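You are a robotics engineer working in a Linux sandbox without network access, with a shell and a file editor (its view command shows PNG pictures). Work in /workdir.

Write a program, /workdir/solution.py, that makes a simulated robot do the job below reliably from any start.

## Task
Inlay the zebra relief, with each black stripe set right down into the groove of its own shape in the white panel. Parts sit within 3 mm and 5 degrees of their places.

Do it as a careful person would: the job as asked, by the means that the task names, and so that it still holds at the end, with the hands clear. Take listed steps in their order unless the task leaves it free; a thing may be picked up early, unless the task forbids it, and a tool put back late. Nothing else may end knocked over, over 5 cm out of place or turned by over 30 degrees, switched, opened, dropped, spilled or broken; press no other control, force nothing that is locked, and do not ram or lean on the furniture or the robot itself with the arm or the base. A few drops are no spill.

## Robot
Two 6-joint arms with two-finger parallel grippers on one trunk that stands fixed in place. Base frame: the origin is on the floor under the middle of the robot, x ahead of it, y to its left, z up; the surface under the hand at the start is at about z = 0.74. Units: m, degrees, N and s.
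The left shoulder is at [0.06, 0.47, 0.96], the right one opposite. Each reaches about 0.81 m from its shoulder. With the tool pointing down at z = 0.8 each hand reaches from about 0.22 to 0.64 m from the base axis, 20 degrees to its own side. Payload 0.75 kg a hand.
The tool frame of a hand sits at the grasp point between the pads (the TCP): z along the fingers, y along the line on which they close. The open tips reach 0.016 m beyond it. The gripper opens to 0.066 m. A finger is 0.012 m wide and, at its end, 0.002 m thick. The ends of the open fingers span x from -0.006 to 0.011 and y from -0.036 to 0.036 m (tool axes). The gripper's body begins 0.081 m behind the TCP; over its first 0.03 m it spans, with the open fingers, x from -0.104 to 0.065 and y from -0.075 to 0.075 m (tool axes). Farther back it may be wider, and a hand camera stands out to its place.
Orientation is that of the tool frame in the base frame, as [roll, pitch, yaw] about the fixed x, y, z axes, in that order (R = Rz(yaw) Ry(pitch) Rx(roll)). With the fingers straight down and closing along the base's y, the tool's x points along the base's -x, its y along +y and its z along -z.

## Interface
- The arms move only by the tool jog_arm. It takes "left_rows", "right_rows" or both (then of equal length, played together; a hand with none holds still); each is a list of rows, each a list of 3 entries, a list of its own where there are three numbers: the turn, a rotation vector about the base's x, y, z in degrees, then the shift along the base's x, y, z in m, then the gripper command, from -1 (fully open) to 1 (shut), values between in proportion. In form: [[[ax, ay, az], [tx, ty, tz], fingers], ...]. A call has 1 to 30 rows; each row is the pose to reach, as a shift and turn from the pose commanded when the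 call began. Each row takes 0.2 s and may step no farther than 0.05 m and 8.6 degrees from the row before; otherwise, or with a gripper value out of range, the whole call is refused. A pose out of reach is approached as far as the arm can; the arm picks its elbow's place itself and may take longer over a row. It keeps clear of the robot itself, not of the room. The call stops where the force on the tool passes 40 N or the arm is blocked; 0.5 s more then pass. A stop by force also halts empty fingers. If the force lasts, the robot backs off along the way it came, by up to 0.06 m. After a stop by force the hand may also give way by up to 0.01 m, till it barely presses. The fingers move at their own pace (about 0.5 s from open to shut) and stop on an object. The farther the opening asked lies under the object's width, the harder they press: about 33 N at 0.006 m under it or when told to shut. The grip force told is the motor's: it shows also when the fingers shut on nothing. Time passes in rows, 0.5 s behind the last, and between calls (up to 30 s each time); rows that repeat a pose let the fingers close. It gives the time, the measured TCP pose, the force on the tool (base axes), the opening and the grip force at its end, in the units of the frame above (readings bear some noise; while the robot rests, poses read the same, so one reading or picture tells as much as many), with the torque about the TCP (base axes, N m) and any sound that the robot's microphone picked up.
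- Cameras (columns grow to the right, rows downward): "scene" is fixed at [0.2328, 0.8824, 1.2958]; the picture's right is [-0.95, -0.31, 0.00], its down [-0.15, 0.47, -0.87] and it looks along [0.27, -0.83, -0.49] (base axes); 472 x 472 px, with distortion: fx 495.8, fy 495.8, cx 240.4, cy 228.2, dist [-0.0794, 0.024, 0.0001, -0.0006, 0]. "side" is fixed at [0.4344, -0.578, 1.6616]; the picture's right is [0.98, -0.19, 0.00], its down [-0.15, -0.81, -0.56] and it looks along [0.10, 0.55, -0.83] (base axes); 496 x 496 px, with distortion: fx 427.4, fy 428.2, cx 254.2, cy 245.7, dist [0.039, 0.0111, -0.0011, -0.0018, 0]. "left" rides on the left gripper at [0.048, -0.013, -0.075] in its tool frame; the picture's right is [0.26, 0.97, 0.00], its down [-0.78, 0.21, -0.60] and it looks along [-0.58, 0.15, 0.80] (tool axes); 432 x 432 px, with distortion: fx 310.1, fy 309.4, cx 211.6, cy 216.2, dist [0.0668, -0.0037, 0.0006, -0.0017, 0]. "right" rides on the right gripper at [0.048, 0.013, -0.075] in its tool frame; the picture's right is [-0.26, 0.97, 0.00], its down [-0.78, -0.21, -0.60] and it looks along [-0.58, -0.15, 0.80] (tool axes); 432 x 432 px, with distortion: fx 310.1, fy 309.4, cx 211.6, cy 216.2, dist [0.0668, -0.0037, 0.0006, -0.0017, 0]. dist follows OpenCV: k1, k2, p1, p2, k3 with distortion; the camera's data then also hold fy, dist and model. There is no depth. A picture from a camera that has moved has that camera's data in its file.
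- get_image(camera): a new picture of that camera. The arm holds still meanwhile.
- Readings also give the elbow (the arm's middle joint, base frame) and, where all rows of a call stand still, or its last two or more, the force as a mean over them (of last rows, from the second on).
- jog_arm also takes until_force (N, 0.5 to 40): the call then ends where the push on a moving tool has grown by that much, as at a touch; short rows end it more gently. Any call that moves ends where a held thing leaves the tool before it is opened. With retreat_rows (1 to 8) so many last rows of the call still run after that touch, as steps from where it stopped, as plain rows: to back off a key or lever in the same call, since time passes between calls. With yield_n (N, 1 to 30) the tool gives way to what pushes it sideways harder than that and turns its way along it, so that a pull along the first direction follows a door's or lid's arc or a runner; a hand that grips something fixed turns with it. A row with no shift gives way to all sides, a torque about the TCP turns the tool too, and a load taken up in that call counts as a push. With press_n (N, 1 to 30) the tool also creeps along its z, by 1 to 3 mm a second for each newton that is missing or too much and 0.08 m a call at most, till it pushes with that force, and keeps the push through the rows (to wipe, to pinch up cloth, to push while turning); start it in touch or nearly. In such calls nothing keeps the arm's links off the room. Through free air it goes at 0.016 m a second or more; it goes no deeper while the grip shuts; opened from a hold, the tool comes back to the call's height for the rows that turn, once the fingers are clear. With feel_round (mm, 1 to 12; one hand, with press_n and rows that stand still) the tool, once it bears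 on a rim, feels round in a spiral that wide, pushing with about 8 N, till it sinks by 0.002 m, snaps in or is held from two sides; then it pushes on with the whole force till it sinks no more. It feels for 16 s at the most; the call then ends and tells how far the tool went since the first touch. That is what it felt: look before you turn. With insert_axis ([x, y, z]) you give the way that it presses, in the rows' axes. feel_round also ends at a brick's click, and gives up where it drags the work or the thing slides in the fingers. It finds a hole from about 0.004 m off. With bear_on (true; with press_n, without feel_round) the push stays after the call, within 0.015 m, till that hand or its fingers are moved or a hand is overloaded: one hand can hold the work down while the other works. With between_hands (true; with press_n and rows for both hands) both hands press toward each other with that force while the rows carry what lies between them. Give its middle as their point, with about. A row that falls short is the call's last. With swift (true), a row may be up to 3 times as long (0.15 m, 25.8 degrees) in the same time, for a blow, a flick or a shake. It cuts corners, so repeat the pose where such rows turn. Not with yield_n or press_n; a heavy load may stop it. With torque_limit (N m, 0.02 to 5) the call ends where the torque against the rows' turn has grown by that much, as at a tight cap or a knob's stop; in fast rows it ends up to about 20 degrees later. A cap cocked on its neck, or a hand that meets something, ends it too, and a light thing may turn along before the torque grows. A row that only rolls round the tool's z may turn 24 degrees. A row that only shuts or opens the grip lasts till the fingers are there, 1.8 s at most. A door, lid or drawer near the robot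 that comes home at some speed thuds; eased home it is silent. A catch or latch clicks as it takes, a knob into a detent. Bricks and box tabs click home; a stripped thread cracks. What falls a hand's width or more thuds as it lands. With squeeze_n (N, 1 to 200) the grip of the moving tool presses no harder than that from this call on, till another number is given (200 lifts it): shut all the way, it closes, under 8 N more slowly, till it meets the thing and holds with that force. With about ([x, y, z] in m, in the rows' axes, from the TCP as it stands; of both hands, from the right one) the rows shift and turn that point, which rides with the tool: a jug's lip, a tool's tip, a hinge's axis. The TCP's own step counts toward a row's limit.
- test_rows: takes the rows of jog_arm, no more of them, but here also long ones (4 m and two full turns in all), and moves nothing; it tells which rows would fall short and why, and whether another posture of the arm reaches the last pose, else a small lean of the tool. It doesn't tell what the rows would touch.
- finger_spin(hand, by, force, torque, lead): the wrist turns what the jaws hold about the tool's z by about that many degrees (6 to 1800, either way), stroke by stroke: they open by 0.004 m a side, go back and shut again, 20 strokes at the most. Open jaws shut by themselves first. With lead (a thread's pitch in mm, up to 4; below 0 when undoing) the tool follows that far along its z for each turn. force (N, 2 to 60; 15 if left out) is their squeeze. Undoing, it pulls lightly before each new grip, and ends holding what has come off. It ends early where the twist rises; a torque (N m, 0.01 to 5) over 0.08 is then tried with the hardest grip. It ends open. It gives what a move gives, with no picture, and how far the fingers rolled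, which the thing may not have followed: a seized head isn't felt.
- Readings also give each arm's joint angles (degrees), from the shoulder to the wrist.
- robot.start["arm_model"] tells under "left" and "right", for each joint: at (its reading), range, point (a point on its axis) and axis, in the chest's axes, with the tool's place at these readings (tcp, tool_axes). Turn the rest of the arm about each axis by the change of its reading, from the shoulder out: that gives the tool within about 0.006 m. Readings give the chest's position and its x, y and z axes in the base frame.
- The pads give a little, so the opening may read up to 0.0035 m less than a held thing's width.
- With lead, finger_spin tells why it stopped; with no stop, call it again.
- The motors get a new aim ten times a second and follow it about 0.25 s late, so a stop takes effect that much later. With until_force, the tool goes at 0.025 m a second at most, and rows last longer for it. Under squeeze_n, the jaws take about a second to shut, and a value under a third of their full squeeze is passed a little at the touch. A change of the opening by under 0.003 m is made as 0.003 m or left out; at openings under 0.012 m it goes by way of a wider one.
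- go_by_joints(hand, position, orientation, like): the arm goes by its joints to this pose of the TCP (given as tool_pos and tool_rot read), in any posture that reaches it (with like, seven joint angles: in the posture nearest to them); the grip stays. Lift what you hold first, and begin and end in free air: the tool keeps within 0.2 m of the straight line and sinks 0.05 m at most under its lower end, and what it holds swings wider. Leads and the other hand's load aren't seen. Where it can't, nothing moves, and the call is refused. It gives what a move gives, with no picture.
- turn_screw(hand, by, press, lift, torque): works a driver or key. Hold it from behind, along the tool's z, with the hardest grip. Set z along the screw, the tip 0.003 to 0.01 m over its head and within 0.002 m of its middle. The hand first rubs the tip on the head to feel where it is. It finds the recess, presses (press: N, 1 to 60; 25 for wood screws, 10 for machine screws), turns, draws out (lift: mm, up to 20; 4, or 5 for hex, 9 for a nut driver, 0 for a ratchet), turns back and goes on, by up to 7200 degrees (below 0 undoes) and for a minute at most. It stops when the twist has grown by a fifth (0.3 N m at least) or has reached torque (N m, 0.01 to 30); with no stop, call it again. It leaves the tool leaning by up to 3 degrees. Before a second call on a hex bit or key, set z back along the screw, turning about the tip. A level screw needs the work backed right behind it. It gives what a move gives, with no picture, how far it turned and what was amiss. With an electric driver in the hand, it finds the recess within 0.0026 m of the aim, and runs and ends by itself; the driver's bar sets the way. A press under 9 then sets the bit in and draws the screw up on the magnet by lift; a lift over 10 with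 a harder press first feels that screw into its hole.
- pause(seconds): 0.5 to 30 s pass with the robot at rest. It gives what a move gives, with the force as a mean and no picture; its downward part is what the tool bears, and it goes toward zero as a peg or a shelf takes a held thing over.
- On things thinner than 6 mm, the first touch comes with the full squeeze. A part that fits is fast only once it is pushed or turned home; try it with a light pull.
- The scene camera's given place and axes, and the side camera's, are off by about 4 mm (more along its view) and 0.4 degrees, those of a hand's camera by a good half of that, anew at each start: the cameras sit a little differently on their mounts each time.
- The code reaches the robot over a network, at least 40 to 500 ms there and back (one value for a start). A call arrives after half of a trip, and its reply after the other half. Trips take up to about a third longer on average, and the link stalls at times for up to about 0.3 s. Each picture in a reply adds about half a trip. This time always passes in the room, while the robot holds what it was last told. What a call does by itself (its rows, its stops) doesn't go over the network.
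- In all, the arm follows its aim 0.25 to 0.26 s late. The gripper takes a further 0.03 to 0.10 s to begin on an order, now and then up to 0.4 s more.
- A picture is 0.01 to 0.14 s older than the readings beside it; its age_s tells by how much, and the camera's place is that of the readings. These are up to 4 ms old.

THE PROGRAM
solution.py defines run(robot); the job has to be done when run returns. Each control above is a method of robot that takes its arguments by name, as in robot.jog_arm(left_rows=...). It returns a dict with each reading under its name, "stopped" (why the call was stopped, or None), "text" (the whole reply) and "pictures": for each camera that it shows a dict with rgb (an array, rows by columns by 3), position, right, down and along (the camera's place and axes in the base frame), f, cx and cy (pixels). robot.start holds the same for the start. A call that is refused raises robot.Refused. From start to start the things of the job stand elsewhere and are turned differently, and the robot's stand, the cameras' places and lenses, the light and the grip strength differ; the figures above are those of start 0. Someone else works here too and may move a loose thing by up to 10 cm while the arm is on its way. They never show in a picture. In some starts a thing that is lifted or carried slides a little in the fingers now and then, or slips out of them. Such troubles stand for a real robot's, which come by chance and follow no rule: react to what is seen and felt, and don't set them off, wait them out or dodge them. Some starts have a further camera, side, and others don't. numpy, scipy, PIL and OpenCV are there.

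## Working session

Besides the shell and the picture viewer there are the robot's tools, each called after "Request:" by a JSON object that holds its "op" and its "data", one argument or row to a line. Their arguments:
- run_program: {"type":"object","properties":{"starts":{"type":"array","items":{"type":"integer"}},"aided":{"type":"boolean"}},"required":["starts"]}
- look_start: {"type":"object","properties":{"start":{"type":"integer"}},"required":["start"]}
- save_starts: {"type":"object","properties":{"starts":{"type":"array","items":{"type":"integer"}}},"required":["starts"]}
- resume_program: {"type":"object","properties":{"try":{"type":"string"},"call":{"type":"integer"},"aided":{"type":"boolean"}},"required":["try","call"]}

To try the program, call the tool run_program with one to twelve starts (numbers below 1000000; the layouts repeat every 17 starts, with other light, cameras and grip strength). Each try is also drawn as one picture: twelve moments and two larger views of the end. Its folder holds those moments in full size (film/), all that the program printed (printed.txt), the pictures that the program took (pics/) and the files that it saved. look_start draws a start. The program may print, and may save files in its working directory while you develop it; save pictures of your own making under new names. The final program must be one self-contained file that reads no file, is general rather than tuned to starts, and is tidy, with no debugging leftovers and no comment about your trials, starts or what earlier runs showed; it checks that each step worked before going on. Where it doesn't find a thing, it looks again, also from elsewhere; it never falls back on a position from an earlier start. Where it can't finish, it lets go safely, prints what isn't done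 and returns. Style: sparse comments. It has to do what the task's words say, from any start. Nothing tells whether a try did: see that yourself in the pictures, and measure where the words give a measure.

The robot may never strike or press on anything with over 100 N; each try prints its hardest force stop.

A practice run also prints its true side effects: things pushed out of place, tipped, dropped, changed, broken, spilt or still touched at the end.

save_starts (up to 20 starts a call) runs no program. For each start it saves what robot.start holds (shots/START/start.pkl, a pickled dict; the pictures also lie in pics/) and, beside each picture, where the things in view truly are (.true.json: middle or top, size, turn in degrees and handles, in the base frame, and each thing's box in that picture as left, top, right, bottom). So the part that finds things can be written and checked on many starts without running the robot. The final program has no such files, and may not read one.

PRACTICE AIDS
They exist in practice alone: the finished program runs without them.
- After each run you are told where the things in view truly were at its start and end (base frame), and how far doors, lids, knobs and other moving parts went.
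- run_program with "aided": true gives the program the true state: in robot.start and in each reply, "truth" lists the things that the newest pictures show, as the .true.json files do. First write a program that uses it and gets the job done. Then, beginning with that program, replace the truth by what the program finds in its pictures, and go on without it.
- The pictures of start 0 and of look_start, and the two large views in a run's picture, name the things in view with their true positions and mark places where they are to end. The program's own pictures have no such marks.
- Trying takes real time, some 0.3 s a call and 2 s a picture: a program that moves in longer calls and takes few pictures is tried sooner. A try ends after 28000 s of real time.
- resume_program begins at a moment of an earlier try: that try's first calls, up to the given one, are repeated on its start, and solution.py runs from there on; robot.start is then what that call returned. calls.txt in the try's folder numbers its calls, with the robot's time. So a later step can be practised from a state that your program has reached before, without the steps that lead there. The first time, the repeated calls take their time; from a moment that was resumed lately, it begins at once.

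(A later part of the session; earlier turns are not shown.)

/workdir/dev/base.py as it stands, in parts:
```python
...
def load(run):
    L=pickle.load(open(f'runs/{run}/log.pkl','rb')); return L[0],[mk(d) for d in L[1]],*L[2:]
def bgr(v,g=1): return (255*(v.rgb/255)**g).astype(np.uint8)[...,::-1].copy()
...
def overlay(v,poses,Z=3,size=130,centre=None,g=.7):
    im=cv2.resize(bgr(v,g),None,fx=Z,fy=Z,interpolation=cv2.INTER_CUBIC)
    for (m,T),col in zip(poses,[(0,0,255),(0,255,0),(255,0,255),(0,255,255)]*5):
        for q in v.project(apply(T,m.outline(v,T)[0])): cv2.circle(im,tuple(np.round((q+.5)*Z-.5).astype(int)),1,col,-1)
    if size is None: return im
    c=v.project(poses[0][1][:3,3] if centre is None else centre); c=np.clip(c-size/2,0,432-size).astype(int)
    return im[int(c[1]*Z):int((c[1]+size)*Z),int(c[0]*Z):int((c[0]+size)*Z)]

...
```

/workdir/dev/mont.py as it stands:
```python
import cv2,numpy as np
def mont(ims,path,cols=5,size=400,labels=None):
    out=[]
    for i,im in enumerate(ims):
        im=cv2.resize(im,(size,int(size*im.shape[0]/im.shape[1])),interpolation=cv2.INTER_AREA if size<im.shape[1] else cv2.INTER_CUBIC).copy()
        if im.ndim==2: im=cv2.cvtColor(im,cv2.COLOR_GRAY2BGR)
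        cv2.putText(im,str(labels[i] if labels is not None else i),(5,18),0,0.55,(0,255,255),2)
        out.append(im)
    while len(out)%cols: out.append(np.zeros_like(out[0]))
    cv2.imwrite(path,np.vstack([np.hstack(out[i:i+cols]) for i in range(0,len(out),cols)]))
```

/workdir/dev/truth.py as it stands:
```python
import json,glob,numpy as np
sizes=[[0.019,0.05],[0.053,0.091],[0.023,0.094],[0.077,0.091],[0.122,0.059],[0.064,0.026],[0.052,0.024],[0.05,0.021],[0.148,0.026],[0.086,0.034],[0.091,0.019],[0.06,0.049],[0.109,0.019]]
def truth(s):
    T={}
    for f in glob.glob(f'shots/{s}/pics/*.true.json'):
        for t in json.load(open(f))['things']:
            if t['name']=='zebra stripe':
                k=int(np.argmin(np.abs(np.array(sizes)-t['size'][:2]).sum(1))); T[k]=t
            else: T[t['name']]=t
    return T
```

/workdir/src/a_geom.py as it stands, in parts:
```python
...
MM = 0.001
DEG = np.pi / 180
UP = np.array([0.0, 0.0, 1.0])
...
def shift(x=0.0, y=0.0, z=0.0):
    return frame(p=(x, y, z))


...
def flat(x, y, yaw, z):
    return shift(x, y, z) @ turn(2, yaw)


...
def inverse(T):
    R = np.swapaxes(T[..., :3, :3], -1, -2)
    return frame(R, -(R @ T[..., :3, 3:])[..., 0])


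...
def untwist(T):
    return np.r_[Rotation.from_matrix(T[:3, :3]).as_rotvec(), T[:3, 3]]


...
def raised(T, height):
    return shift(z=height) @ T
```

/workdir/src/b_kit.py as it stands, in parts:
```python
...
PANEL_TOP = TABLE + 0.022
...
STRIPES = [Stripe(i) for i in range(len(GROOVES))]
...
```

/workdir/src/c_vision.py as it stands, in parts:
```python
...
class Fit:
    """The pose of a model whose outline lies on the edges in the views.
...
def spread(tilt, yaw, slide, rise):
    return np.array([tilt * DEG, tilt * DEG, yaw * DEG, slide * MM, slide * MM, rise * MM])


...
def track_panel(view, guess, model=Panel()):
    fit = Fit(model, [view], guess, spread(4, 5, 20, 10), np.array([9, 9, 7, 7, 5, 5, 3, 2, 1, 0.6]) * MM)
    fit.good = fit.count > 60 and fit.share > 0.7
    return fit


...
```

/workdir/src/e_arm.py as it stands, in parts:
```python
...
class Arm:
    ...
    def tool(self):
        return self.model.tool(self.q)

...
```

```bash
cd /workdir && cat > dev/ih4.py <<'E'
from base import *
P,V,N,M=load('013_start0'); P=flat(.421,.044,1.7*DEG,PANEL_TOP); ims=[]
reaches=np.array([3,2,1.5,1,.7,.5])*MM
for vi in (34,35):
    v=V[vi-1]; p=track_panel(v,P).pose
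    if vi==34: g=np.linalg.inv(V[34].tool)@raised(track_panel(V[34],P).pose@STRIPES[3].seat,.025)
    guess=v.tool@g; along=guess[:3,:3].T@np.cross(UP,v.tool[:3,1])
    for sl in (0,-4,4,-8,8):
        f=Fit(STRIPES[3],[v],guess,spread(1.5,2,1.5,1),reaches,start=guess@shift(*sl*MM*along))
        f2=Fit(STRIPES[3],[v],guess@shift(*sl*MM*along),spread(1.5,2,1.5,1),reaches)
        print(vi,sl,f.count,round(f.share,2),round(f.quality,2),untwist(inverse(guess)@f.pose)/U,'|',round(f2.share,2),round(f2.quality,2),untwist(inverse(guess)@f2.pose)/U)
        if sl==0: ims.append(overlay(v,[(STRIPES[3],f.pose),(STRIPES[3],guess)],2,None)[:600,200:800])
mont(ims,'view/t.png',2,600)
E
python dev/ih4.py
```

```text
34 0 45 0.82 0.71 [ 0.71 -0.11 -0.82  0.95 -1.07  0.17] | 0.82 0.71 [ 0.71 -0.11 -0.82  0.95 -1.07  0.17]
34 -4 46 0.84 0.71 [ 0.72 -0.11 -0.81  0.95 -1.07  0.16] | 0.68 0.56 [ 0.42 -0.32 -0.7  -3.35 -2.1   0.17]
34 4 50 0.91 0.75 [ 1.41 -0.24 -0.73  2.62 -0.74 -0.31] | 0.91 0.77 [ 1.22 -0.45 -1.15  3.5  -0.26  0.51]
34 -8 47 0.85 0.71 [ 0.72 -0.12 -0.81  0.94 -1.08  0.16] | 0.65 0.53 [-0.07 -0.17 -0.33 -6.93 -3.17 -0.15]
34 8 50 0.91 0.75 [ 1.41 -0.24 -0.72  2.61 -0.74 -0.31] | 0.25 0.2 [-0.22  0.06  0.63  7.54  2.87 -0.06]
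35 0 45 0.82 0.69 [-0.21 -0.23 -0.7   1.47 -1.6  -0.28] | 0.82 0.69 [-0.21 -0.23 -0.7   1.47 -1.6  -0.28]
35 -4 49 0.89 0.72 [-0.39 -0.23 -0.83  0.9  -1.67 -0.16] | 0.71 0.59 [-0.25  0.09 -1.46 -3.05 -1.97  0.01]
35 4 52 0.95 0.76 [ 0.08 -0.46 -0.75  2.41 -1.37 -0.51] | 0.57 0.49 [ 0.13 -0.09  0.39  4.1   2.56 -0.24]
35 -8 48 0.86 0.69 [-0.26 -0.15 -0.73  1.26 -1.64 -0.23] | 0.61 0.49 [-0.41  0.28 -1.38 -6.94 -2.72 -0.04]
35 8 29 0.47 0.36 [ 0.77 -0.12  0.84 -0.59  2.02  0.25] | 0.53 0.47 [-0.1   0.03 -0.49  6.66  4.45 -0.02]
```

View /workdir/view/t.png

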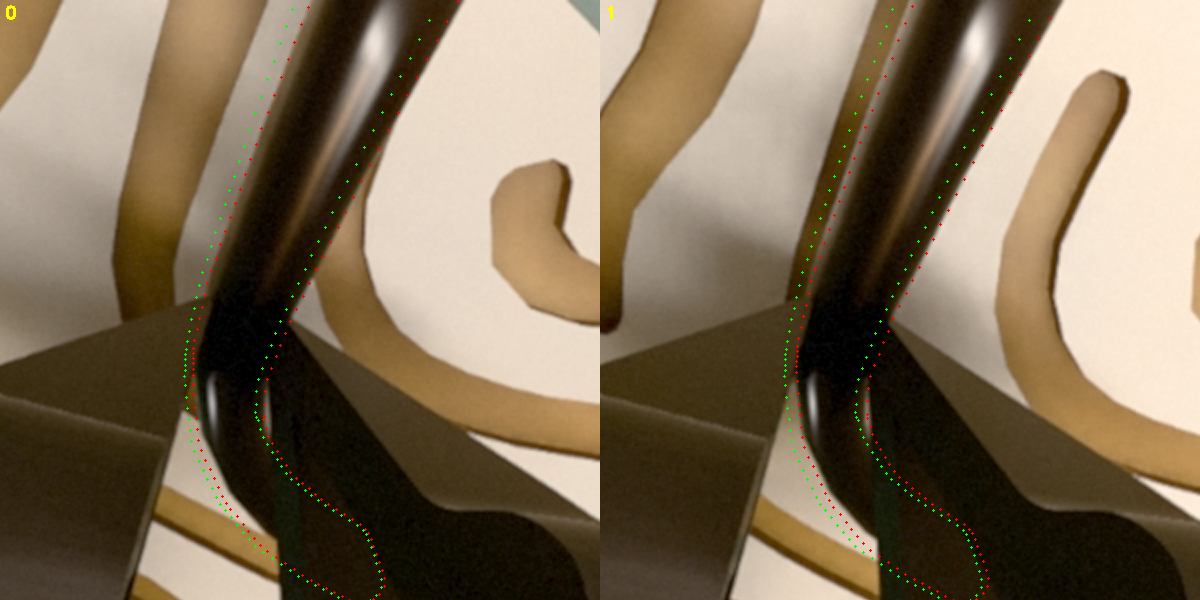

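```bash
cd /workdir && python dev/notes.py 013_start0 173 300 hover,track | tr '|' '\n' | cut -c1-100 | paste - - - ; cat > dev/crop.py <<'E'
from base import *
run=sys.argv[1]; P,V,N,M=load(run); x0,y0,w=map(int,sys.argv[2].split(',')); idx=[int(a) for a in sys.argv[3:]]
mont([bgr(V[i-1],.6)[y0:y0+w,x0:x0+w] for i in idx],'view/t.png',min(4,len(idx)),400,[f'v{i}' for i in idx])
E
python dev/crop.py 013_start0 100,0,300 35 37 39 41
```

```text
 	 v32 seat 1 n127 0.96 q0.83 z 0.2 -0.0 xy 0.8	173s v32 job 3 left cost 0.6 lean/tilt -6.0 0.0  
 v33 sight 3 q0.64 [-0.1 -0.0 0.4 0.0] 	 grasp [0.3 0.0 -0.2] gap 34 	 shut 12.5/12.6 [-0.2 -0.1 -1.1] 
 in_hand 3 n49 0.94 q0.80 x5 [-1.0 -0.6 -1.4 4.1 1.1 -0.4] 	 tap [2.0 -0.0 5.3] r[-0.4 0.2 -0.3] F25 	 tap [2.1 -0.0 5.2] r[-0.4 0.2 -0.3] F14 
 tap [2.1 0.7 5.2] r[-0.4 0.2 0.0] F19 	 tap [2.3 0.3 5.0] r[-0.4 0.3 -0.2] F30 	 tap [2.4 0.4 5.0] r[-0.4 0.4 -0.2] F28 
 tap [4.0 -1.4 4.9] r[-0.9 0.5 -0.2] F14 	 in_hand 3 n49 0.94 q0.81 x1 [-0.1 0.6 0.6 -1.0 0.2 0.3] 	 tap [1.9 -1.7 8.4] r[-0.8 0.3 -0.2] F14 
 tap [4.2 -3.8 8.7] r[-1.5 0.6 -0.1] F26 	 tap [2.6 -0.0 4.7] r[-0.1 0.2 -0.2] F14 	 tap [3.2 -0.6 4.4] r[-0.3 0.2 -0.2] F15 
 tap [1.4 0.1 4.7] r[0.0 0.1 -0.1] F12 	 tap [1.5 0.1 4.7] r[-0.1 0.1 -0.2] F16 	 in_hand 3 n41 0.77 q0.66 x5 [0.0 0.2 -0.2 -0.3 -0.2 0.2] 
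 tap [1.8 -1.7 8.2] r[-0.5 0.2 -0.3] F17 	 tap [3.0 -1.9 7.4] r[-0.8 0.2 -0.4] F23 	 tap [1.3 -1.1 8.6] r[-0.4 0.1 -0.2] F14 
 tap [2.4 -1.3 5.5] r[-0.5 0.4 -0.6] F13 	 tap [1.0 0.4 5.7] r[-0.0 0.2 -0.2] F14 	 tap [1.4 -0.2 5.2] r[-0.1 0.1 -0.2] F14 
 in_hand 3 n45 0.85 q0.75 x5 [-1.1 0.3 0.3 -0.1 -0.3 -0.1] 	 tap [2.3 0.7 3.3] r[0.0 0.2 -0.1] F14 	 tap [2.5 0.5 3.3] r[0.0 0.3 -0.0] F15 
 tap [1.9 -1.4 7.1] r[-0.3 0.1 -0.2] F13 	 tap [2.4 -1.2 4.7] r[-0.5 0.4 -0.4] F27 	 tap [2.9 -0.6 3.1] r[-0.7 0.5 -0.0] F8 
 tap [3.1 -1.0 3.0] r[-0.5 0.5 -0.3] F24	284s v41 trouble 3 stripe 3 doesn't go into its groove 	 set_down [0.6 1.0 3.5] 
 set_down [2.6 -0.2 3.1] 	 set_down [3.1 -0.4 3.0]	298s v41 job 0 left cost 0.8 lean/tilt -12.0 0.0 
```

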